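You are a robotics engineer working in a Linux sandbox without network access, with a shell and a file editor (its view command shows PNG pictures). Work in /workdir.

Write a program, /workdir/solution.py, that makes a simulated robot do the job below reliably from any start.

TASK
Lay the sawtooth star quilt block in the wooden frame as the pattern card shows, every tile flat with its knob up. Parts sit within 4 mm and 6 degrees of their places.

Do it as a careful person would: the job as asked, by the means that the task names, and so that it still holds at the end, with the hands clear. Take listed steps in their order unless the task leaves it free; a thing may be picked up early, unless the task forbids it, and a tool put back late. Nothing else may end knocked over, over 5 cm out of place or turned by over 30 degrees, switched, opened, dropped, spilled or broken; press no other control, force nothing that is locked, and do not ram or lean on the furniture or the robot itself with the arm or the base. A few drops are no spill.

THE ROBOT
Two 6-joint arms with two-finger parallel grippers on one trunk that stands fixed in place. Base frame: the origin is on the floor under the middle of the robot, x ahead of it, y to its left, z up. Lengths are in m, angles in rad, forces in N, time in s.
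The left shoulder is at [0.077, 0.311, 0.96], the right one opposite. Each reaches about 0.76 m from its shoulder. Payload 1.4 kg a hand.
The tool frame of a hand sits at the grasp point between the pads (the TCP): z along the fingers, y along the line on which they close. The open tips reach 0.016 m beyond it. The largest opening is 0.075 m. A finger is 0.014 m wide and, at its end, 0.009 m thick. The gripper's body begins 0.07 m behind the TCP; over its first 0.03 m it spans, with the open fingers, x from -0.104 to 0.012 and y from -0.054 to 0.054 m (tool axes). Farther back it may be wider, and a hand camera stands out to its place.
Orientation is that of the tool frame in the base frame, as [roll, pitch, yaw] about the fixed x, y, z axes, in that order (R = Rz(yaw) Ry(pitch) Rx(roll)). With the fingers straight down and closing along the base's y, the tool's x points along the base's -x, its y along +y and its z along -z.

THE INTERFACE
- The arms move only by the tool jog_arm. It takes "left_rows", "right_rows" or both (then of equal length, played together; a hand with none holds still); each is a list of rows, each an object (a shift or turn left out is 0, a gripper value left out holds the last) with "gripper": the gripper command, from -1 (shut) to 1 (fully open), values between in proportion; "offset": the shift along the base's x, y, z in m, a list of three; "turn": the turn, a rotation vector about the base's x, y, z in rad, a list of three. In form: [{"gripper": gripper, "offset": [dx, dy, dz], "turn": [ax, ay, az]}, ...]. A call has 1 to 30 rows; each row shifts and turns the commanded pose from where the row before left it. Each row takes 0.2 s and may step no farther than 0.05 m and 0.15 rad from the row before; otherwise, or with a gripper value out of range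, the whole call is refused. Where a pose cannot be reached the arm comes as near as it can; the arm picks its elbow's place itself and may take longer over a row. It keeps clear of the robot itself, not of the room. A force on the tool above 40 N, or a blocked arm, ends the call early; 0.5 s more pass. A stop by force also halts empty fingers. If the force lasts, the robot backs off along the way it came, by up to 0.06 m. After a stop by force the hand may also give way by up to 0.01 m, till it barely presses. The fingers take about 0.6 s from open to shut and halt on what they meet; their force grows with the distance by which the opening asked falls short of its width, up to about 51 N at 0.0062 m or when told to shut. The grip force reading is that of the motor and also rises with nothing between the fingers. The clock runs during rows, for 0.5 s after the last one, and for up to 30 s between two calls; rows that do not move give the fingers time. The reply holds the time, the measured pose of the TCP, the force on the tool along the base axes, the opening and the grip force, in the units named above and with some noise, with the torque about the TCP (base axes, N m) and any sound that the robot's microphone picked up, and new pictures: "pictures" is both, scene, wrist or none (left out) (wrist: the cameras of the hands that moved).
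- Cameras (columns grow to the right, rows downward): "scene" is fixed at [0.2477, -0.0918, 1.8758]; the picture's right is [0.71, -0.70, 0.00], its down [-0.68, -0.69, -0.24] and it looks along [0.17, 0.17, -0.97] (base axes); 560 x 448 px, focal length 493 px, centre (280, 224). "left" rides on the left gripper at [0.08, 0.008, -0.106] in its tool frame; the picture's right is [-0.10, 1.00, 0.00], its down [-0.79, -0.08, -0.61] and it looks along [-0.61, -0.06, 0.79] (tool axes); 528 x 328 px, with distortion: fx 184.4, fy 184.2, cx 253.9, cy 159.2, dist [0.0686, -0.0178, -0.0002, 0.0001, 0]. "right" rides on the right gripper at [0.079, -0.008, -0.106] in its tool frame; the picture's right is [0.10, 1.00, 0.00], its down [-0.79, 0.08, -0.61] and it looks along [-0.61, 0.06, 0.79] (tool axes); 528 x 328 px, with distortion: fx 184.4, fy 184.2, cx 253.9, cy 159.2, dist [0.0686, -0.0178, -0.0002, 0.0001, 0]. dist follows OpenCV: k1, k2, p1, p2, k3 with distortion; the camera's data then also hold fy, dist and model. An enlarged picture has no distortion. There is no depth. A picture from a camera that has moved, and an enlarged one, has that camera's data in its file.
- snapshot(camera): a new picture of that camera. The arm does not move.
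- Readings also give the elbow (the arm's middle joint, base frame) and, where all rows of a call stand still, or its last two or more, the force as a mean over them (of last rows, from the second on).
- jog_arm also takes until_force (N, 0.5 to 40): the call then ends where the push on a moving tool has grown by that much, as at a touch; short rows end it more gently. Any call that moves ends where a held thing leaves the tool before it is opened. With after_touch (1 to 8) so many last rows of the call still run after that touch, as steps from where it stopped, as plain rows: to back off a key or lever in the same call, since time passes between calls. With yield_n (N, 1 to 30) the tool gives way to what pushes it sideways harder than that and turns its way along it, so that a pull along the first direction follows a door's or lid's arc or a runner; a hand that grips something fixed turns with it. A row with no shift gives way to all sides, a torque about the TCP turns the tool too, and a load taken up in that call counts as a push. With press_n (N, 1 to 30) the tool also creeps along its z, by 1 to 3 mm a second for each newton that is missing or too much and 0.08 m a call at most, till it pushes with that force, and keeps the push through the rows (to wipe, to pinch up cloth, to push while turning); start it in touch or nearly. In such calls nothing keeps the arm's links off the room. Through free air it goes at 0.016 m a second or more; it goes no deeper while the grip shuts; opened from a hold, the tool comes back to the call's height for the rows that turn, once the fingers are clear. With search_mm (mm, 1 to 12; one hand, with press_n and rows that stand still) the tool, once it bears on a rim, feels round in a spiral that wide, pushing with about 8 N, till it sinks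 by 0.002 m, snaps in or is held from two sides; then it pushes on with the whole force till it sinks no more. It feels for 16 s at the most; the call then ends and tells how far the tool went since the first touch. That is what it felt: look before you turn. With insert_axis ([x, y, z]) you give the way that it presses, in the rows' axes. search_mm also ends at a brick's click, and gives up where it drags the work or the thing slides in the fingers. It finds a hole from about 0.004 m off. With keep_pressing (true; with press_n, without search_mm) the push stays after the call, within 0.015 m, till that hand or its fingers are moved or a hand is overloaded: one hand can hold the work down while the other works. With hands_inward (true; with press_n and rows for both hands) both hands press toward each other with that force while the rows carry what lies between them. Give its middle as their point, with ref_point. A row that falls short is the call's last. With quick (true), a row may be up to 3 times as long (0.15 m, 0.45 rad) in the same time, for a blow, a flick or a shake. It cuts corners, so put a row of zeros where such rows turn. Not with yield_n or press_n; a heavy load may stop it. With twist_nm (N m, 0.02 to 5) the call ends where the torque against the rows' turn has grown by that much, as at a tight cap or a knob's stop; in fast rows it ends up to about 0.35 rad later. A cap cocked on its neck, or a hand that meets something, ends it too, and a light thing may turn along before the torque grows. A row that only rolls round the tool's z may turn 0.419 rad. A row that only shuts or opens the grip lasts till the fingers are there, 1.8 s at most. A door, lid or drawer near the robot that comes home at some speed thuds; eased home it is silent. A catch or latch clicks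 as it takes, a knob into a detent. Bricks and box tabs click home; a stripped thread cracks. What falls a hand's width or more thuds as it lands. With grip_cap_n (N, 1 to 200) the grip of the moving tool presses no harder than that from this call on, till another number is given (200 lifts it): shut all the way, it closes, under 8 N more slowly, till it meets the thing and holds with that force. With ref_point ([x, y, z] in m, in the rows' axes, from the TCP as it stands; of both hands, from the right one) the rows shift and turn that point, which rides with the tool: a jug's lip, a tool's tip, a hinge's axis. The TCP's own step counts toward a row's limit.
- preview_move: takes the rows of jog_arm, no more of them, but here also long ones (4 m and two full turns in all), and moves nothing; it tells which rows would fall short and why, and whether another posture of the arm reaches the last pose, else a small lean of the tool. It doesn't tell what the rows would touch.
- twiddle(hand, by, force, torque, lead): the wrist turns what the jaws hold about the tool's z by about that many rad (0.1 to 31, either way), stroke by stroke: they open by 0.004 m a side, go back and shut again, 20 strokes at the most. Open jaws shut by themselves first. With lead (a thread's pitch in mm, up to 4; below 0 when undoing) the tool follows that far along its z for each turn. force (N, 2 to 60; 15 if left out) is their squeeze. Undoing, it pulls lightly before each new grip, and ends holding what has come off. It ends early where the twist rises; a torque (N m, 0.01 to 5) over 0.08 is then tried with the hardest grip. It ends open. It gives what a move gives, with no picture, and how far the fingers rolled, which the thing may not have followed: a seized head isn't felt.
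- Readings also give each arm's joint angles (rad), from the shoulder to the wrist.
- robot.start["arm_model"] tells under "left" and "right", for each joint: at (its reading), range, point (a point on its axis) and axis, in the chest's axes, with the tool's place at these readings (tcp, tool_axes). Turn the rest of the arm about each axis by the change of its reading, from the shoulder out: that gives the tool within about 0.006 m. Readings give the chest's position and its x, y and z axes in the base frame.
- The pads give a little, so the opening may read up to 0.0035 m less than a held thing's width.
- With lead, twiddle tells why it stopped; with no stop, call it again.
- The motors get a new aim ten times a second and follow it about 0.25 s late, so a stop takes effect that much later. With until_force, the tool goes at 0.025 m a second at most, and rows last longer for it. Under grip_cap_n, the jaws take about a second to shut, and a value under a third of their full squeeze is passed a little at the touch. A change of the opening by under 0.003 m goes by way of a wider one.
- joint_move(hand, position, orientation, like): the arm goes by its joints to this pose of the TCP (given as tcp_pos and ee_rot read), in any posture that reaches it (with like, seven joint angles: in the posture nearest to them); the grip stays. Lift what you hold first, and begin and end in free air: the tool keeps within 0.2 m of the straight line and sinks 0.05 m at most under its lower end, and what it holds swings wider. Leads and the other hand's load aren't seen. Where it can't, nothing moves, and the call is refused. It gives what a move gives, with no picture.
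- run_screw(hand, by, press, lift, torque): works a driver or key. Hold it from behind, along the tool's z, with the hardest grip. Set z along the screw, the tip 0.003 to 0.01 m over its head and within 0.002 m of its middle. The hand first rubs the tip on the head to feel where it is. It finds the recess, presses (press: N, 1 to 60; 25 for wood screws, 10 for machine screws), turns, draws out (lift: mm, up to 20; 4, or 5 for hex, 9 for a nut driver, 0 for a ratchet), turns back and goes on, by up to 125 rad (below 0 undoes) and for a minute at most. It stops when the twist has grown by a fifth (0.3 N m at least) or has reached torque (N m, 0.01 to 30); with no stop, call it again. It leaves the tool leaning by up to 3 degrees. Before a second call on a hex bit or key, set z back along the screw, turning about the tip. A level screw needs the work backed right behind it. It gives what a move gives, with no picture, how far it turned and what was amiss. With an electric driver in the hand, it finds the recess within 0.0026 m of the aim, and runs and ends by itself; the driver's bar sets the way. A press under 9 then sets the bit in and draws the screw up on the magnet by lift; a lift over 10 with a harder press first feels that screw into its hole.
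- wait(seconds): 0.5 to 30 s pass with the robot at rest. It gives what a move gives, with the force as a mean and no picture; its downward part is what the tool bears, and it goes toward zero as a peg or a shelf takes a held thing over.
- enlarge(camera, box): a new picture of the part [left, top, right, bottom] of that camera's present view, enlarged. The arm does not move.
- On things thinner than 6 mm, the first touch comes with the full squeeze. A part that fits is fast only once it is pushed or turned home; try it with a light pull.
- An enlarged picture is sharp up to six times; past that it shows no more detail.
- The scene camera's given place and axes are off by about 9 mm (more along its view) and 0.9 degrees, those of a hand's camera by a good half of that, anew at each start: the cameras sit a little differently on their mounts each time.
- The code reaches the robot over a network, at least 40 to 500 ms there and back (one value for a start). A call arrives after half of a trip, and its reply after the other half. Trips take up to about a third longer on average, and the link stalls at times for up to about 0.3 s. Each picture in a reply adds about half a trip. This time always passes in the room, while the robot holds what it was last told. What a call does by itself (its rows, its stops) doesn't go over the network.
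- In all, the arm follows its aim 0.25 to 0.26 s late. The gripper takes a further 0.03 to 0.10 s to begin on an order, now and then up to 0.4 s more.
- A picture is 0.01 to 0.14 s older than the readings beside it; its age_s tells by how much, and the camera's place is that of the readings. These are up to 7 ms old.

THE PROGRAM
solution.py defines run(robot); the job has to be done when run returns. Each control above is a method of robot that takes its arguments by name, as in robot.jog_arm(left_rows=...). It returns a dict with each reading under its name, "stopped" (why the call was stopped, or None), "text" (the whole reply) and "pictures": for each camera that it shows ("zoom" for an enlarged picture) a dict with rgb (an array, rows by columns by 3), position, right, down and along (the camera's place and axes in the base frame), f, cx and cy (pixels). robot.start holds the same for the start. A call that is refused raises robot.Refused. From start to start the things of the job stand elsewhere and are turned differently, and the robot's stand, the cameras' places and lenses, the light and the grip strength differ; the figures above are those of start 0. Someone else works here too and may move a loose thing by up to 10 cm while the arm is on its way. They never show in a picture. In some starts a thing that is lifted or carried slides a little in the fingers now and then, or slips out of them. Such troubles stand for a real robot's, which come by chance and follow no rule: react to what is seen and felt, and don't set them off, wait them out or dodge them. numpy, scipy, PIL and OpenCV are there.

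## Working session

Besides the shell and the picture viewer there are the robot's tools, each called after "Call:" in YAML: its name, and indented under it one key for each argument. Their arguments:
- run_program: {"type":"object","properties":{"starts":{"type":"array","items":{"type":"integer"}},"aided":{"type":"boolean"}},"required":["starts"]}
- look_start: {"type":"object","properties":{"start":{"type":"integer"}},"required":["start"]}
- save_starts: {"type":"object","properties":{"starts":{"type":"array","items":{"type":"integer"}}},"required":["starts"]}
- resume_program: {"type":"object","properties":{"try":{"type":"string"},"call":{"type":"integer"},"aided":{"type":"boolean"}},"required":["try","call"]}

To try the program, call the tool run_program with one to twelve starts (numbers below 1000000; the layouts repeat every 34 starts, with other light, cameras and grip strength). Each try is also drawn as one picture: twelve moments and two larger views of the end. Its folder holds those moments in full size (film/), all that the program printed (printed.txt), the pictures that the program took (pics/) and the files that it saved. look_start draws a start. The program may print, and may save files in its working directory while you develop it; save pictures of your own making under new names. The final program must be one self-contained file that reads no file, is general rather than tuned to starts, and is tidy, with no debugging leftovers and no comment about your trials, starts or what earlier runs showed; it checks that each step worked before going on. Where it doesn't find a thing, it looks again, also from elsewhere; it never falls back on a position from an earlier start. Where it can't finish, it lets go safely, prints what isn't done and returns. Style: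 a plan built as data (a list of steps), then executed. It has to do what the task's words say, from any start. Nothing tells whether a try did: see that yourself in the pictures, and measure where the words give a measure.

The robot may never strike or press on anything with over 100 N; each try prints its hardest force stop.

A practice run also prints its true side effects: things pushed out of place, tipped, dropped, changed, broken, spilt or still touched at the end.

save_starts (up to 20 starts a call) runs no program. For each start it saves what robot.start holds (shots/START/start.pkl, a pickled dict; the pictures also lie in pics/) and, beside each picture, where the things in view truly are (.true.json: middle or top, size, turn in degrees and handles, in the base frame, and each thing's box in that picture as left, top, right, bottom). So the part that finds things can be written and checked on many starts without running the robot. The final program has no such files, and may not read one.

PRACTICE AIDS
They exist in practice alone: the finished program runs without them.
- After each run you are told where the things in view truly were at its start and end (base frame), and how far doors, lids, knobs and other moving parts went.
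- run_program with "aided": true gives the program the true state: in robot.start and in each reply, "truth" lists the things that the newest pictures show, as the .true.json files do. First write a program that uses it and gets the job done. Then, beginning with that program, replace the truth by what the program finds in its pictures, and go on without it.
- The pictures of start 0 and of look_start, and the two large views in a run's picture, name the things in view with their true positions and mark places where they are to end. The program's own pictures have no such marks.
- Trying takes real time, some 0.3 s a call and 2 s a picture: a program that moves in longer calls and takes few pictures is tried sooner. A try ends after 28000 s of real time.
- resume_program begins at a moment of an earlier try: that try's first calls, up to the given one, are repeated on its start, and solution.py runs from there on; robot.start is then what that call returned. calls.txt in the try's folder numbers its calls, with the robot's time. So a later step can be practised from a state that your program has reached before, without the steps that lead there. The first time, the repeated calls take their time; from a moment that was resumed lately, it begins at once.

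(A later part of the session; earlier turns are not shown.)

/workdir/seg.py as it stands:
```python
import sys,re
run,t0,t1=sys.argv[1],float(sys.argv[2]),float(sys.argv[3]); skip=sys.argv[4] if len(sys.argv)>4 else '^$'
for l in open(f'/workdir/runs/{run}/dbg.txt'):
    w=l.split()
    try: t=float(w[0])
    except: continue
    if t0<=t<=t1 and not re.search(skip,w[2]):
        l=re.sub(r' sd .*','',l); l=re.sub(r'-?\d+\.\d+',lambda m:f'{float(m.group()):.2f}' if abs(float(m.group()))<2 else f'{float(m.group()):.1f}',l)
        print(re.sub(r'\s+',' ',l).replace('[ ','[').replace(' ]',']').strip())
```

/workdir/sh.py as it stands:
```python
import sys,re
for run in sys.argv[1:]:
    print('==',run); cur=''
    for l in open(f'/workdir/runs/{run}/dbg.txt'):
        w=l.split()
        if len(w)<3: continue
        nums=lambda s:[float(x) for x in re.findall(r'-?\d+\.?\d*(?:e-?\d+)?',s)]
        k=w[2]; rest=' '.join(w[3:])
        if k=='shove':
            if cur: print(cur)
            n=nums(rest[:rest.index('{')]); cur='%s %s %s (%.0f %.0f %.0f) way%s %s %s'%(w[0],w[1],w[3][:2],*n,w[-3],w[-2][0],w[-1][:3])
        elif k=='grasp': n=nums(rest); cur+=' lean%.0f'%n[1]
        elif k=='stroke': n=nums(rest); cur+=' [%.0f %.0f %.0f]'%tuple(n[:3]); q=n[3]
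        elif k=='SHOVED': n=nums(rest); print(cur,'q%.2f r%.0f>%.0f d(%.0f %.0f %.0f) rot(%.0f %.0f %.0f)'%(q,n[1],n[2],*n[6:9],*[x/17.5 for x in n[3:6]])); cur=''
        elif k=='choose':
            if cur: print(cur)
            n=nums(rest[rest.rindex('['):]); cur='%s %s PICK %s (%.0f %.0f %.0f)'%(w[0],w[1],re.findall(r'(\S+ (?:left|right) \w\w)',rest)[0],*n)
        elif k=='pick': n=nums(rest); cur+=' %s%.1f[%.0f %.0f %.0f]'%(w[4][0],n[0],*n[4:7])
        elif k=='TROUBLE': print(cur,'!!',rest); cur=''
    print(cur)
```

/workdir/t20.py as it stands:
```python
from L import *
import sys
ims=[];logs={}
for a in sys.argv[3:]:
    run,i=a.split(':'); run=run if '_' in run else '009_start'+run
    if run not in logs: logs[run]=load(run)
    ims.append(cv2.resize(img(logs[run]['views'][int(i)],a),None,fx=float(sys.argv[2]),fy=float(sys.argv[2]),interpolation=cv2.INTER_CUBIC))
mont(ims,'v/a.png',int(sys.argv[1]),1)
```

Call:
run_program:
  starts: [13,26,31,60,18,24]

```text
start 13: the program ran to its end; ended at 963 s after 540 calls; force stops 1, the hardest at 40 N; side effects: none; picture: runs/023_start13/film.png
truly, at the start (base frame, m): quilt block frame middle [0.52, -0.09, 0.755], turned -90.0 degrees; square tile middle [0.372, 0.064, 0.758], turned -103.0 degrees; square tile middle [0.54, -0.454, 0.756], turned -51.0 degrees; square tile middle [0.547, 0.14, 0.76], turned -50.0 degrees; square tile middle [0.689, -0.201, 0.76], turned 165.0 degrees; large triangle tile middle [0.72, -0.014, 0.756], turned 94.0 degrees; large triangle tile middle [0.622, -0.387, 0.76], turned -79.0 degrees; large triangle tile middle [0.38, 0.28, 0.755], turned 51.0 degrees; large triangle tile middle [0.766, -0.283, 0.752], turned -108.0 degrees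; small triangle tile middle [0.742, 0.141, 0.752], turned -87.0 degrees; small triangle tile middle [0.51, -0.262, 0.76], turned 10.0 degrees; small triangle tile middle [0.529, 0.067, 0.76], turned -61.0 degrees; small triangle tile middle [0.516, -0.344, 0.76], turned -92.0 degrees; small triangle tile middle [0.419, -0.267, 0.76], turned 93.0 degrees; small triangle tile middle [0.684, -0.108, 0.76], turned -86.0 degrees; small triangle tile middle [0.453, -0.422, 0.76], turned 22.0 degrees
truly, at the end (base frame, m): quilt block frame middle [0.52, -0.09, 0.755], turned -90.0 degrees; square tile middle [0.588, -0.022, 0.766], turned 180.0 degrees; square tile middle [0.539, -0.454, 0.756], turned -51.0 degrees; square tile middle [0.547, 0.14, 0.76], turned -50.0 degrees; square tile middle [0.637, -0.299, 0.76], turned 135.0 degrees; large triangle tile middle [0.703, -0.119, 0.76], turned 90.0 degrees; large triangle tile middle [0.621, -0.387, 0.76], turned -79.0 degrees; large triangle tile middle [0.38, 0.28, 0.755], turned 51.0 degrees; large triangle tile middle [0.617, 0.099, 0.76], turned 0.0 degrees; small triangle tile middle [0.418, 0.173, 0.76], turned -104.0 degrees; small triangle tile middle [0.51, -0.262, 0.76], turned 10.0 degrees; small triangle tile middle [0.528, 0.067, 0.76], turned -61.0 degrees; small triangle tile middle [0.515, -0.344, 0.76], turned -92.0 degrees; small triangle tile middle [0.419, -0.267, 0.76], turned 93.0 degrees; small triangle tile middle [0.424, 0.106, 0.76], turned 16.0 degrees; small triangle tile middle [0.453, -0.422, 0.76], turned 22.0 degrees
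Trying again: a blue tile is not where it was.
Trying again: a blue tile is not where it was.
Trying again: the right arm was stopped: stopped in row 5 (right hand): the force on the tool passed its limit at 40 N (the readings are from after the stop); the commanded pose is now the measured one.
Trying again: a blue tile is not where it was.
Not laid: green square, green square, green square, red small, red small, red small, red small, yellow small, yellow small, yellow small, yellow small, blue large, blue large, blue large, blue large.

start 26: the program ran to its end; ended at 330 s after 207 calls; force stops 0; side effects: none; picture: runs/023_start26/film.png
truly, at the start (base frame, m): quilt block frame middle [0.52, -0.09, 0.755], turned -90.0 degrees; square tile middle [0.371, -0.138, 0.758], turned 82.0 degrees; square tile middle [0.774, -0.264, 0.752], turned 87.0 degrees; square tile middle [0.557, 0.247, 0.76], turned 134.0 degrees; square tile middle [0.547, -0.285, 0.76], turned 5.0 degrees; large triangle tile middle [0.54, 0.095, 0.76], turned 164.0 degrees; large triangle tile middle [0.381, -0.418, 0.761], turned -63.0 degrees; large triangle tile middle [0.735, 0.051, 0.752], turned 130.0 degrees; large triangle tile middle [0.651, -0.365, 0.76], turned 94.0 degrees; small triangle tile middle [0.353, 0.172, 0.751], turned -151.0 degrees; small triangle tile middle [0.751, -0.12, 0.752], turned 110.0 degrees; small triangle tile middle [0.668, -0.155, 0.76], turned 162.0 degrees; small triangle tile middle [0.739, -0.425, 0.752], turned 6.0 degrees; small triangle tile middle [0.536, -0.449, 0.757], turned -22.0 degrees; small triangle tile middle [0.369, 0.013, 0.758], turned -173.0 degrees; small triangle tile middle [0.474, -0.285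, 0.76], turned 72.0 degrees
truly, at the end (base frame, m): quilt block frame middle [0.52, -0.09, 0.755], turned -90.0 degrees; square tile middle [0.371, -0.138, 0.758], turned 82.0 degrees; square tile middle [0.588, -0.022, 0.766], turned 89.0 degrees; square tile middle [0.557, 0.247, 0.76], turned 134.0 degrees; square tile middle [0.547, -0.285, 0.76], turned 5.0 degrees; large triangle tile middle [0.54, 0.095, 0.76], turned 164.0 degrees; large triangle tile middle [0.381, -0.418, 0.761], turned -63.0 degrees; large triangle tile middle [0.735, 0.051, 0.752], turned 130.0 degrees; large triangle tile middle [0.651, -0.365, 0.76], turned 94.0 degrees; small triangle tile middle [0.353, 0.172, 0.751], turned -151.0 degrees; small triangle tile middle [0.723, -0.134, 0.752], turned 87.0 degrees; small triangle tile middle [0.668, -0.155, 0.76], turned 162.0 degrees; small triangle tile middle [0.498, -0.331, 0.76], turned 28.0 degrees; small triangle tile middle [0.536, -0.449, 0.757], turned -22.0 degrees; small triangle tile middle [0.369, 0.013, 0.758], turned -173.0 degrees; small triangle tile middle [0.474, -0.285, 0.76], turned 72.0 degrees
Trying again: the left arm cannot get at the blue tile.
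Not laid: green square, green square, green square, red small, red small, red small, red small, yellow small, yellow small, yellow small, yellow small, blue large, blue large, blue large, blue large.

start 31: the program ran to its end; ended at 429 s after 259 calls; force stops 0; side effects: none; picture: runs/023_start31/film.png
truly, at the start (base frame, m): quilt block frame middle [0.52, -0.19, 0.755], turned -90.0 degrees; square tile middle [0.391, -0.039, 0.76], turned 75.0 degrees; square tile middle [0.757, -0.333, 0.752], turned -71.0 degrees; square tile middle [0.542, 0.198, 0.752], turned -174.0 degrees; square tile middle [0.636, -0.431, 0.76], turned 78.0 degrees; large triangle tile middle [0.412, 0.189, 0.752], turned 7.0 degrees; large triangle tile middle [0.405, -0.473, 0.76], turned 92.0 degrees; large triangle tile middle [0.651, -0.02, 0.76], turned 86.0 degrees; large triangle tile middle [0.537, -0.437, 0.76], turned 159.0 degrees; small triangle tile middle [0.359, 0.04, 0.755], turned -172.0 degrees; small triangle tile middle [0.75, -0.421, 0.752], turned -61.0 degrees; small triangle tile middle [0.458, -0.003, 0.76], turned -81.0 degrees; small triangle tile middle [0.498, -0.526, 0.76], turned -71.0 degrees; small triangle tile middle [0.415, -0.348, 0.76], turned -80.0 degrees; small triangle tile middle [0.651, 0.103, 0.76], turned -73.0 degrees; small triangle tile middle [0.754, -0.186, 0.752], turned 120.0 degrees
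truly, at the end (base frame, m): quilt block frame middle [0.52, -0.19, 0.755], turned -90.0 degrees; square tile middle [0.391, -0.039, 0.76], turned 75.0 degrees; square tile middle [0.587, -0.122, 0.766], turned -90.0 degrees; square tile middle [0.542, 0.198, 0.752], turned -174.0 degrees; square tile middle [0.636, -0.431, 0.76], turned 78.0 degrees; large triangle tile middle [0.412, 0.189, 0.752], turned 7.0 degrees; large triangle tile middle [0.405, -0.473, 0.76], turned 92.0 degrees; large triangle tile middle [0.456, 0.081, 0.76], turned 60.0 degrees; large triangle tile middle [0.485, -0.456, 0.76], turned 159.0 degrees; small triangle tile middle [0.358, 0.04, 0.755], turned -172.0 degrees; small triangle tile middle [0.586, -0.381, 0.76], turned -15.0 degrees; small triangle tile middle [0.458, -0.003, 0.76], turned -81.0 degrees; small triangle tile middle [0.498, -0.526, 0.76], turned -71.0 degrees; small triangle tile middle [0.414, -0.348, 0.76], turned -80.0 degrees; small triangle tile middle [0.651, 0.103, 0.76], turned -73.0 degrees; small triangle tile middle [0.562, -0.011, 0.76], turned 150.0 degrees
Not laid: green square, green square, green square, red small, red small, red small, red small, yellow small, yellow small, yellow small, yellow small, blue large, blue large, blue large, blue large.

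start 60: the program ran to its end; ended at 286 s after 173 calls; force stops 0; side effects: none; picture: runs/023_start60/film.png
truly, at the start (base frame, m): quilt block frame middle [0.52, -0.09, 0.755], turned -90.0 degrees; square tile middle [0.371, -0.138, 0.758], turned 82.0 degrees; square tile middle [0.774, -0.264, 0.752], turned 87.0 degrees; square tile middle [0.557, 0.247, 0.76], turned 134.0 degrees; square tile middle [0.547, -0.285, 0.76], turned 5.0 degrees; large triangle tile middle [0.54, 0.095, 0.76], turned 164.0 degrees; large triangle tile middle [0.381, -0.418, 0.761], turned -63.0 degrees; large triangle tile middle [0.735, 0.051, 0.752], turned 130.0 degrees; large triangle tile middle [0.651, -0.365, 0.76], turned 94.0 degrees; small triangle tile middle [0.353, 0.172, 0.751], turned -151.0 degrees; small triangle tile middle [0.751, -0.12, 0.752], turned 110.0 degrees; small triangle tile middle [0.668, -0.155, 0.76], turned 162.0 degrees; small triangle tile middle [0.739, -0.425, 0.752], turned 6.0 degrees; small triangle tile middle [0.536, -0.449, 0.757], turned -22.0 degrees; small triangle tile middle [0.369, 0.013, 0.758], turned -173.0 degrees; small triangle tile middle [0.474, -0.285, 0.76], turned 72.0 degrees
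truly, at the end (base frame, m): quilt block frame middle [0.52, -0.09, 0.755], turned -90.0 degrees; square tile middle [0.371, -0.138, 0.758], turned 83.0 degrees; square tile middle [0.774, -0.264, 0.752], turned 87.0 degrees; square tile middle [0.564, 0.247, 0.76], turned 132.0 degrees; square tile middle [0.547, -0.285, 0.76], turned 5.0 degrees; large triangle tile middle [0.54, 0.095, 0.76], turned 164.0 degrees; large triangle tile middle [0.381, -0.419, 0.761], turned -64.0 degrees; large triangle tile middle [0.735, 0.051, 0.752], turned 130.0 degrees; large triangle tile middle [0.659, -0.365, 0.76], turned 94.0 degrees; small triangle tile middle [0.353, 0.172, 0.751], turned -152.0 degrees; small triangle tile middle [0.751, -0.12, 0.752], turned 110.0 degrees; small triangle tile middle [0.673, -0.153, 0.76], turned 163.0 degrees; small triangle tile middle [0.739, -0.425, 0.752], turned 6.0 degrees; small triangle tile middle [0.536, -0.449, 0.757], turned -22.0 degrees; small triangle tile middle [0.369, 0.013, 0.758], turned -173.0 degrees; small triangle tile middle [0.474, -0.285, 0.76], turned 72.0 degrees

start 18: the program ran to its end; ended at 264 s after 177 calls; force stops 0; side effects: none; picture: runs/023_start18/film.png
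truly, at the start (base frame, m): quilt block frame middle [0.47, -0.04, 0.755], turned -90.0 degrees; square tile middle [0.499, 0.31, 0.758], turned -62.0 degrees; square tile middle [0.551, -0.239, 0.76], turned 136.0 degrees; square tile middle [0.67, 0.152, 0.757], turned 152.0 degrees; square tile middle [0.647, -0.109, 0.76], turned 19.0 degrees; large triangle tile middle [0.518, 0.233, 0.76], turned 7.0 degrees; large triangle tile middle [0.37, -0.398, 0.756], turned 27.0 degrees; large triangle tile middle [0.693, -0.015, 0.752], turned -97.0 degrees; large triangle tile middle [0.625, -0.351, 0.76], turned -147.0 degrees; small triangle tile middle [0.371, 0.261, 0.76], turned 24.0 degrees; small triangle tile middle [0.459, -0.219, 0.76], turned -89.0 degrees; small triangle tile middle [0.74, 0.31, 0.752], turned 54.0 degrees; small triangle tile middle [0.518, -0.319, 0.76], turned 47.0 degrees; small triangle tile middle [0.337, -0.269, 0.76], turned -103.0 degrees; small triangle tile middle [0.462, 0.13, 0.76], turned 160.0 degrees; small triangle tile middle [0.701, -0.257, 0.752], turned 169.0 degrees
truly, at the end (base frame, m): quilt block frame middle [0.47, -0.04, 0.755], turned -90.0 degrees; square tile middle [0.538, 0.028, 0.766], turned 180.0 degrees; square tile middle [0.551, -0.239, 0.76], turned 136.0 degrees; square tile middle [0.67, 0.152, 0.757], turned 152.0 degrees; square tile middle [0.647, -0.109, 0.76], turned 19.0 degrees; large triangle tile middle [0.518, 0.233, 0.76], turned 7.0 degrees; large triangle tile middle [0.37, -0.398, 0.756], turned 27.0 degrees; large triangle tile middle [0.534, 0.137, 0.76], turned -89.0 degrees; large triangle tile middle [0.625, -0.351, 0.76], turned -147.0 degrees; small triangle tile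 middle [0.371, 0.261, 0.76], turned 24.0 degrees; small triangle tile middle [0.459, -0.219, 0.76], turned -89.0 degrees; small triangle tile middle [0.45, 0.23, 0.76], turned 45.0 degrees; small triangle tile middle [0.518, -0.319, 0.76], turned 47.0 degrees; small triangle tile middle [0.337, -0.269, 0.76], turned -103.0 degrees; small triangle tile middle [0.462, 0.13, 0.76], turned 160.0 degrees; small triangle tile middle [0.701, -0.257, 0.752], turned 169.0 degrees
Trying again: the left arm cannot get at the yellow tile.
Not laid: green square, green square, green square, red small, red small, red small, red small, yellow small, yellow small, yellow small, yellow small, blue large, blue large, blue large, blue large.

start 24: the program ran to its end; ended at 245 s after 154 calls; force stops 0; side effects: none; picture: runs/023_start24/film.png
truly, at the start (base frame, m): quilt block frame middle [0.47, -0.14, 0.755], turned -90.0 degrees; square tile middle [0.44, 0.104, 0.76], turned 85.0 degrees; square tile middle [0.477, -0.429, 0.76], turned 69.0 degrees; square tile middle [0.336, 0.24, 0.752], turned 110.0 degrees; square tile middle [0.647, -0.128, 0.76], turned -81.0 degrees; large triangle tile middle [0.424, 0.195, 0.76], turned 0.0 degrees; large triangle tile middle [0.379, -0.415, 0.76], turned -96.0 degrees; large triangle tile middle [0.554, 0.107, 0.76], turned 32.0 degrees; large triangle tile middle [0.501, -0.315, 0.76], turned 114.0 degrees; small triangle tile middle [0.37, 0.013, 0.76], turned -118.0 degrees; small triangle tile middle [0.689, -0.221, 0.752], turned 8.0 degrees; small triangle tile middle [0.711, 0.077, 0.752], turned -95.0 degrees; small triangle tile middle [0.679, -0.457, 0.751], turned 48.0 degrees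; small triangle tile middle [0.691, -0.286, 0.752], turned -9.0 degrees; small triangle tile middle [0.655, 0.172, 0.759], turned -90.0 degrees; small triangle tile middle [0.328, -0.312, 0.76], turned -66.0 degrees
truly, at the end (base frame, m): quilt block frame middle [0.47, -0.14, 0.755], turned -90.0 degrees; square tile middle [0.44, 0.104, 0.76], turned 85.0 degrees; square tile middle [0.537, -0.072, 0.766], turned 90.0 degrees; square tile middle [0.336, 0.24, 0.752], turned 110.0 degrees; square tile middle [0.647, -0.128, 0.76], turned -81.0 degrees; large triangle tile middle [0.424, 0.195, 0.76], turned 0.0 degrees; large triangle tile middle [0.379, -0.415, 0.76], turned -96.0 degrees; large triangle tile middle [0.554, 0.107, 0.76], turned 32.0 degrees; large triangle tile middle [0.501, -0.315, 0.76], turned 114.0 degrees; small triangle tile middle [0.37, 0.013, 0.76], turned -118.0 degrees; small triangle tile middle [0.689, -0.221, 0.752], turned 8.0 degrees; small triangle tile middle [0.428, 0.028, 0.76], turned -90.0 degrees; small triangle tile middle [0.681, -0.417, 0.752], turned 54.0 degrees; small triangle tile middle [0.691, -0.286, 0.752], turned -9.0 degrees; small triangle tile middle [0.66, 0.218, 0.757], turned -82.0 degrees; small triangle tile middle [0.328, -0.312, 0.76], turned -66.0 degrees
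Not laid: green square, green square, green square, red small, red small, red small, red small, yellow small, yellow small, yellow small, yellow small, blue large, blue large, blue large, blue large.
```

```bash
cd /workdir; python3 sh.py 023_start60 023_start13 023_start26 | grep -v inf | sed 's/ \[[-0-9 ]*\]\( \[[-0-9 ]*\]\)\( \[[-0-9 ]*\]\) q/\1\2 q/'
```

```text
== 023_start60
89.0 v35 bl (657 -362 744) way0 r 0.6 lean35 [3 -0 12] [-2 -1 -2] q1.49 r600>603 d(3 1 2) rot(-0 -1 -0)
108.4 v37 bl (659 -368 747) way0 r 0.6 lean35 [8 1 10] [1 4 2] q1.27 r603>603 d(0 0 3) rot(-0 -0 -0)
118.7 v39 bl (659 -368 748) way0 r 0.5 lean25 [4 -1 18] [16 -1 19] q1.24 r602>606 d(3 -1 2) rot(-0 -0 -0)
128.5 v41 bl (662 -368 748) way0 r 0.6 lean35 [2 -1 10] [-1 2 -3] q1.45 r605>608 d(3 1 -0) rot(0 -0 -0)
138.8 v43 bl (664 -367 747) way0 r 0.6 lean35 [9 1 8] [2 2 5] q1.23 r607>607 d(-0 1 2) rot(0 -0 0)
148.9 v45 bl (663 -366 748) way0 r 0.6 lean25 [1 -2 16] [13 -1 17] q1.20 r607>608 d(1 -1 0) rot(-0 0 -0)
158.8 v47 ye (675 -161 744) way0 r 0.8 lean35 [4 -1 12] [1 0 -1] q1.26 r630>634 d(4 1 2) rot(0 -0 0)
169.6 v49 ye (679 -165 748) way0 r 0.9 lean38 [6 -1 11] [4 -5 7] q1.19 r634>634 d(-0 1 2) rot(-0 0 -0)
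186.8 v51 ye (679 -163 748) way0 r 0.8 lean40 [3 -1 10] [-1 1 -3] q1.37 r633>634 d(0 1 0) rot(0 -0 -0)
203.2 v53 ye (679 -165 748) way0 r 0.9 lean38 [7 1 13] [5 -4 8] q1.19 r634>636 d(2 2 3) rot(-0 0 0)
219.7 v55 gr (554 249 745) way0 l 0.4 lean24 [-2 -1 10] [6 -1 6] q1.66 r497>498 d(1 -0 -0) rot(0 -0 0)
236.6 v57 gr (556 252 744) way0 l 0.4 lean24 [-1 -1 15] [-2 -17 15] q1.50 r498>500 d(2 -0 0) rot(-0 -0 -1)
246.6 v59 gr (558 253 744) way0 l 0.4 lean24 [0 -1 19] [14 -2 18] q1.70 r499>502 d(3 -1 0) rot(0 0 -0)
256.8 v61 gr (560 253 744) way0 l 0.4 lean24 [-1 -0 11] [6 -0 7] q1.63 r503>502 d(-0 -1 -0) rot(0 -0 0)
266.3 v63 gr (560 253 744) way0 l 0.4 lean24 [-1 1 15] [-2 -17 15] q1.47 r502>503 d(1 -1 0) rot(-0 -0 -1)
276.1 v65 gr (561 253 744) way0 l 0.4 lean24 [-2 -0 10] [12 -2 10] q1.68 r502>505 d(3 -1 -0) rot(0 -0 -1)

== 023_start13
103.0 v34 re (693 -112 745) way0 r 1.2 lean45 [6 2 11] [12 -0 15] q1.18 r661>653 d(-8 -1 3) rot(0 -0 -0)
119.8 v36 PICK 10.211 right re (688 -120 751) lean44 T1.0[-2 0 -2]
140.5 v39 ye (747 153 737) way0 l 2.8 lean57 [6 2 19] [11 2 21] q0.90 r709>707 d(-3 -2 4) rot(-1 -1 0)
160.6 v41 bl (763 -284 741) way0 r 2.1 lean56 [6 -0 13] [10 2 15] q1.03 r705>693 d(-12 1 2) rot(-0 -0 0)
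181.5 v43 bl (752 -285 744) way0 r 2.1 lean47 [4 -1 9] [8 1 11] q0.96 r693>679 d(-14 2 0) rot(0 0 -1)
192.5 v45 bl (739 -283 744) way0 r 1.8 lean51 [6 0 12] [11 2 15] q1.17 r678>669 d(-9 1 2) rot(0 -0 8)
209.7 v47 PICK 8.228 right re (582 -302 750) lean30 F3.9[0 -3 -6] F1.5[2 -1 2] F0.9[-1 -2 -1]
242.4 v52 PICK 11.391 right bl (729 -282 743) lean47 !! a blue tile is not where it was
255.2 v56 PICK 11.433 right bl (729 -282 743) lean47 T1.4[-2 -2 -3] !! a blue tile is not where it was
272.3 v61 PICK 11.418 right bl (729 -283 743) lean47 T1.7[-2 -2 -4] T1.3[-3 -1 -1]
297.3 v65 ye (751 153 744) way1 l 3.0 lean55 [1 0 4] [3 -2 4] q0.95 r706>708 d(8 36 3) rot(-0 -1 3)
318.2 v67 ye (760 191 745) way0 l 2.8 lean57 [4 -0 15] [9 -0 17] q0.94 r706>696 d(-10 1 2) rot(-1 -1 -0)
329.6 v69 ye (748 194 744) way0 l 2.3 lean54 [4 -2 13] [7 1 15] q1.03 r696>683 d(-12 3 -0) rot(-0 -0 1)
340.6 v71 ye (736 198 743) way0 l 1.8 lean52 [5 -1 13] [13 0 23] q1.09 r683>684 d(1 0 0) rot(0 0 -1)
351.9 v73 ye (736 198 743) way1 l 1.9 lean53 [0 -2 3] [3 -2 2] q1.13 r683>683 d(4 37 1) rot(-0 -1 3)
363.9 v75 ye (740 237 743) way0 l 1.8 lean52 [5 1 12] [12 1 21] q1.10 r683>678 d(-5 -1 1) rot(1 1 -4)
376.1 v77 ye (735 237 743) way1 l 1.8 lean50 [1 -1 5] [2 0 2] q1.12 r677>678 d(3 39 1) rot(0 -1 1)
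388.0 v79 ye (738 279 744) way0 l 1.7 lean53 [5 -0 14] [9 0 15] q1.15 r677>665 d(-12 1 1) rot(-0 -0 0)
400.6 v81 ye (725 280 743) way0 l 1.4 lean50 [6 -1 12] [9 2 13] q1.19 r665>652 d(-13 3 1) rot(0 0 1)
412.3 v83 PICK 12.091 left ye (712 283 743) lean44 T2.4[1 1 -7] T1.3[4 -1 0]
438.5 v87 bl (720 -10 741) way0 r 4.1 lean71 [5 2 14] [10 -0 19] q0.92 r721>715 d(-6 1 3) rot(0 2 -2)
457.9 v89 bl (717 -16 748) way-1 r 3.7 lean67 [6 2 4] [7 7 5] q0.89 r714>711 d(9 -29 1) rot(0 -3 -6)
475.3 v91 bl (725 -47 746) way0 r 3.1 lean64 [4 3 9] [11 1 14] q0.89 r712>702 d(-9 -3 -0) rot(0 3 -2)
486.2 v93 bl (716 -50 747) way0 r 2.5 lean66 [4 1 10] [12 0 16] q0.98 r703>697 d(-5 -4 0) rot(0 3 1)
496.9 v95 bl (712 -55 747) way-1 r 2.5 lean66 [5 2 5] [3 2 -1] q1.02 r696>703 d(18 -33 -3) rot(-1 -17 2)
507.7 v97 bl (730 -89 743) way0 r 2.7 lean51 [6 2 12] [15 1 20] q0.93 r702>700 d(-3 1 2) rot(-0 -0 -2)
518.9 v99 bl (727 -89 743) way-1 r 2.9 lean51 [4 3 3] [5 4 3] q1.02 r699>699 d(9 -34 3) rot(0 -0 7)
529.7 v101 bl (737 -126 743) way0 r 2.4 lean51 [5 3 12] [11 1 14] q0.98 r698>689 d(-8 -3 1) rot(0 -0 -1)
540.2 v103 bl (728 -130 743) way0 r 2.0 lean48 [4 2 9] [15 1 19] q0.99 r689>689 d(-0 1 -0) rot(0 -0 -1)
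550.7 v105 bl (728 -130 742) way-1 r 2.3 lean48 [4 4 3] [6 4 3] q1.04 r688>688 d(8 -34 2) rot(-0 0 3)
562.3 v107 bl (735 -167 742) way0 r 2.2 lean48 [5 2 10] [12 -1 15] q1.00 r688>681 d(-6 -3 2) rot(-0 -0 -1)
573.0 v109 bl (728 -169 743) way-1 r 3.4 lean45 [4 3 3] [5 3 2] q1.04 r680>686 d(12 -34 2) rot(-0 -0 -5)
583.8 v111 bl (740 -206 743) way0 r 2.1 lean48 [5 2 11] [11 1 13] q1.03 r686>674 d(-11 -2 2) rot(0 -0 -1)
595.0 v113 PICK 11.470 right gr (689 -198 744) lean35 T1.9[-4 -4 -3] T0.7[1 -1 -2]
626.1 v118 bl (728 -208 743) way0 r 1.5 lean48 [6 -0 11] [16 0 22] q1.14 r674>674 d(0 2 2) rot(0 -0 -1)
639.7 v120 PICK 14.593 right bl (579 -269 750) lean47 F3.1[0 -4 -5] F1.0[-0 3 0]
673.0 v124 PICK 19.456 right bl (728 -207 742) lean47 T2.3[-5 -2 -5] T1.2[-1 2 -3]
700.5 v128 bl (715 -120 748) way-1 r 1.7 lean61 [6 6 5] [3 2 -0] q1.12 r679>685 d(14 -35 -2) rot(-4 -15 -0)
714.4 v130 bl (730 -158 742) way0 r 1.9 lean48 [6 1 11] [15 0 18] q1.04 r684>681 d(-3 -0 2) rot(0 -0 -0)
725.5 v132 bl (727 -160 742) way-1 r 2.0 lean45 [5 4 3] [6 4 3] q1.04 r680>681 d(7 -35 3) rot(-0 -0 5)
736.8 v134 bl (733 -198 743) way0 r 1.7 lean48 [5 2 9] [14 1 15] q1.07 r681>675 d(-6 -1 0) rot(0 -0 -1)
747.6 v136 PICK 18.307 right bl (727 -199 743) lean47 T1.3[-3 -0 -2]
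770.9 v139 bl (711 -120 749) way-1 r 1.6 lean65 [5 4 4] [8 8 4] q1.14 r675>681 d(13 -28 0) rot(-2 -8 3)
784.7 v141 bl (724 -152 746) way0 r 1.7 lean58 [6 3 10] [13 1 15] q1.07 r681>672 d(-8 -2 2) rot(1 4 -2)
796.0 v143 bl (716 -155 747) way0 r 1.4 lean62 [6 2 10] [14 -0 16] q1.13 r672>666 d(-5 -4 2) rot(1 4 3)
806.6 v145 bl (711 -158 749) way-1 r 1.4 lean63 [3 2 3] [5 4 3] !! the right arm was stopped: stopped in row 5 (right hand): the force on the tool passed its limit at 40 N (the readings are from after the stop); the commanded pose is now the measured one
815.5 v146 bl (710 -160 746) way-1 r 1.4 lean54 [2 -0 2] [3 2 1] q1.08 r676>678 d(7 -38 0) rot(-1 -10 2)
830.0 v149 bl (732 -216 743) way0 r 1.6 lean48 [5 1 12] [13 -2 19] q1.12 r677>673 d(-4 -0 1) rot(0 -0 -3)
841.1 v151 PICK 18.824 right bl (728 -216 743) lean47 T1.0[-1 -0 -2] !! a blue tile is not where it was
868.9 v156 bl (703 -120 750) way0 r 1.3 lean74 [6 -1 13] [14 2 19] q1.18 r665>668 d(2 1 2) rot(-0 -2 -1)
883.5 v158 PICK 4.708 right gr (373 66 744) lean18 F1.9[2 1 -3] F1.1[0 -1 2]
911.5 v163 PICK 1.775 right gr (518 -91 764) lean35 F3.0[-1 1 -5] F0.8[1 0 1]
== 023_start26
89.5 v38 ye (731 -418 740) way0 r 2.1 lean45 [5 -0 12] [8 0 12] q1.00 r683>667 d(-16 5 3) rot(0 -0 -3)
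107.8 v40 PICK 10.083 right ye (717 -417 744) lean47 T1.4[2 -1 -3]
129.3 v43 ye (744 -124 738) way0 r 3.7 lean51 [4 0 12] [8 1 13] q0.89 r710>695 d(-15 -2 1) rot(0 -0 1)
143.6 v46 ye (735 -135 744) way0 r 2.4 lean47 [3 -0 11] [9 -2 13] q0.98 r695>684 d(-10 -4 0) rot(-0 -0 -6)
152.7 v48 ye (725 -139 745) way0 r 1.9 lean47 [4 -0 11] [10 -0 14] q1.07 r684>676 d(-8 -4 0) rot(-0 0 -15)
161.7 v50 ye (717 -142 744) way0 r 2.3 lean45 [5 0 12] [13 1 19] q1.09 r675>633 d(-38 -24 10) rot(-1 -0 72)
171.2 v52 bl (735 53 737) way0 l 8.7 !! the left arm cannot get at the blue tile
184.3 v53 gr (778 -265 741) way0 r 3.6 lean53 [4 1 14] [8 2 16] q0.86 r719>704 d(-15 -0 2) rot(-0 -0 -0)
202.7 v55 gr (764 -265 744) way0 r 3.1 lean50 [3 -0 10] [8 1 12] q0.93 r706>691 d(-14 0 -0) rot(0 0 -0)
211.9 v57 gr (750 -265 744) way0 r 2.4 lean47 [4 0 10] [9 1 12] q0.99 r691>678 d(-13 0 0) rot(0 -0 -0)
221.0 v59 gr (737 -265 743) way0 r 1.8 lean44 [4 0 10] [11 1 13] q1.04 r678>669 d(-9 0 1) rot(0 -0 1)
230.0 v61 PICK 11.947 right gr (728 -266 743) lean47 T0.7[-1 -1 -1]
261.5 v65 PICK 5.015 right gr (436 -360 747) lean18 F1.0[2 -0 -1]
284.1 v69 PICK 1.873 right gr (523 -92 764) lean35 F1.9[1 -1 -3] F0.6[0 -1 1]
```

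```bash
cd /workdir && python3 seg.py 023_start26 171 184.3 'frame' | head -8; python3 seg.py 023_start13 242 272 'frame|choose|missing'; python3 seg.py 023_start13 806.7 815.5 'frame'|cut -c1-260; python3 seg.py 023_start13 841.2 869 'frame|missing'; grep -n "" runs/023_start13/calls.txt | awk -F'[ :]+' '{print}' | grep -E " 8(09|1[0-5])\.[0-9]" | cut -c1-200
```

```text
171.2 v52 tile yellow 0.79 122 [-11.2 -1.98 1260.4 -27.2 -21.3 9.5]
171.2 v52 SHOVED r 0 675.1 632.6 [-11.2 -1.98 1260.4 -38.1 -23.9 9.5]
171.2 v52 shove blue [735.0 52.9 737.] {} 0 left 8.7
184.3 v53 tile blue 0.82 184 [14.2 -23.2 14.6 11.7 8.3 3.0]
184.3 v53 TROUBLE the left arm cannot get at the blue tile
184.3 v53 shove green [778.1 -264.7 741.0] {} 0 right 3.7
242.4 v52 tile red 0.78 126 [4.8 5.4 1.25 0.17 1.47 3.3]
247.8 v53 tile blue 0.72 121 [2.6 3.6 14.4 -0.68 3.8 -3.0]
247.8 v53 grasp right 11.6 47.0 [0.03 1.30 0.79 0.23 0.03 0.01]
251.1 v54 tile blue 0.36 168 [-8.9 34.7 -90.2 2.6 -0.23 0.25]
255.2 v56 spot blue 0.69 168 [728.8 -282.5 742.5] 0.28 -101.5
255.2 v56 TROUBLE a blue tile is not where it was
259.8 v57 tile blue 0.72 122 [5.0 -1.34 16.3 -0.49 2.6 -2.5]
259.8 v57 grasp right 11.6 47.0 [0.03 1.30 0.79 0.23 0.03 0.01]
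263.2 v58 tile blue 0.66 122 [0.58 -5.1 13.6 -0.01 -0.96 0.40]
263.2 v58 pick error True 1.45 [11.0 1.33 13.1] [-1.92 -2.2 -3.4]
268.3 v59 tile blue 0.35 168 [-11.0 41.2 -114.1 2.5 -0.22 0.65]
809.2 v146 tile blue 0.82 144 [-2.3 0.36 -3.6 -0.94 -1.88 -2.7]
809.2 v146 grasp right 1.47 63.0 [0.34 1.24 1. 0.12 -0.10 -1.44]
811.9 v146 stroke off [3.3 2.4 2.9] 0.98
813.6 v146 stroke off [4.7 4.2 2.8] 0.99
815.5 v146 STOP right stopped in row 5 (right hand): the force on the tool passed its limit at 40 N (the readings are from after the stop); the commanded pose is now the measured one [] [0.28 1.18 1.11 0.03 -0.04 -1.50]
815.5 v146 TROUBLE the right arm was stopped: stopped in row 5 (right hand): the force on the tool passed its limit at 40 N (the readings are from after the stop); the commanded pose is now the measured one
815.5 v146 shove blue [710.2 -160.0 745.9] {} -1 right 1.44
846.4 v152 tile blue 0.77 185 [1.90 0.74 4.0 -1.90 2.0 -1.90]
846.4 v152 grasp right 18.9 47.0 [0.13 1.32 0.74 0.26 -0. 0.04]
849.1 v153 tile blue 0.65 183 [2.9 -6.6 3.6 -0.70 0.30 -0.20]
849.1 v153 pick error True 1.00 [-0.45 -3.2 7.1] [-1.37 -0.18 -2.5]
849.1 v153 unsqueezed [0.27 -0. -0.29 -0. -0.20 -0.]
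853.8 v153 destination False [700.8 -120.7 747.6] [0.28 1.28 0.79 0.26 -0.03 0.06]
861.8 v153 set down [-4.1 17.9 -2.5 -3.2 -3.3 5.1]
865.2 v154 tile blue 0.32 169 [610.5 194.1 2422.4 1.96 -2.6 4.9]
868.9 v156 spot blue 0.64 123 [702.9 -119.7 750.0] 26.5 91.7
868.9 v156 TROUBLE a blue tile is not where it was
868.9 v156 shove blue [702.9 -119.7 750.0] {} 0 right 1.39
447:447 809.2 s jog_arm
448:448 809.6 s enlarge
449:449 811.9 s jog_arm
450:450 813.6 s jog_arm
451:451 815.5 s jog_arm
```

```bash
cd /workdir && OMP_NUM_THREADS=1 python3 t20.py 3 1 023_start13:53 023_start13:54 023_start13:58 023_start13:145 023_start13:146 023_start13:147 023_start26:49 023_start26:52 023_start26:53
```

```text
(no output)
```

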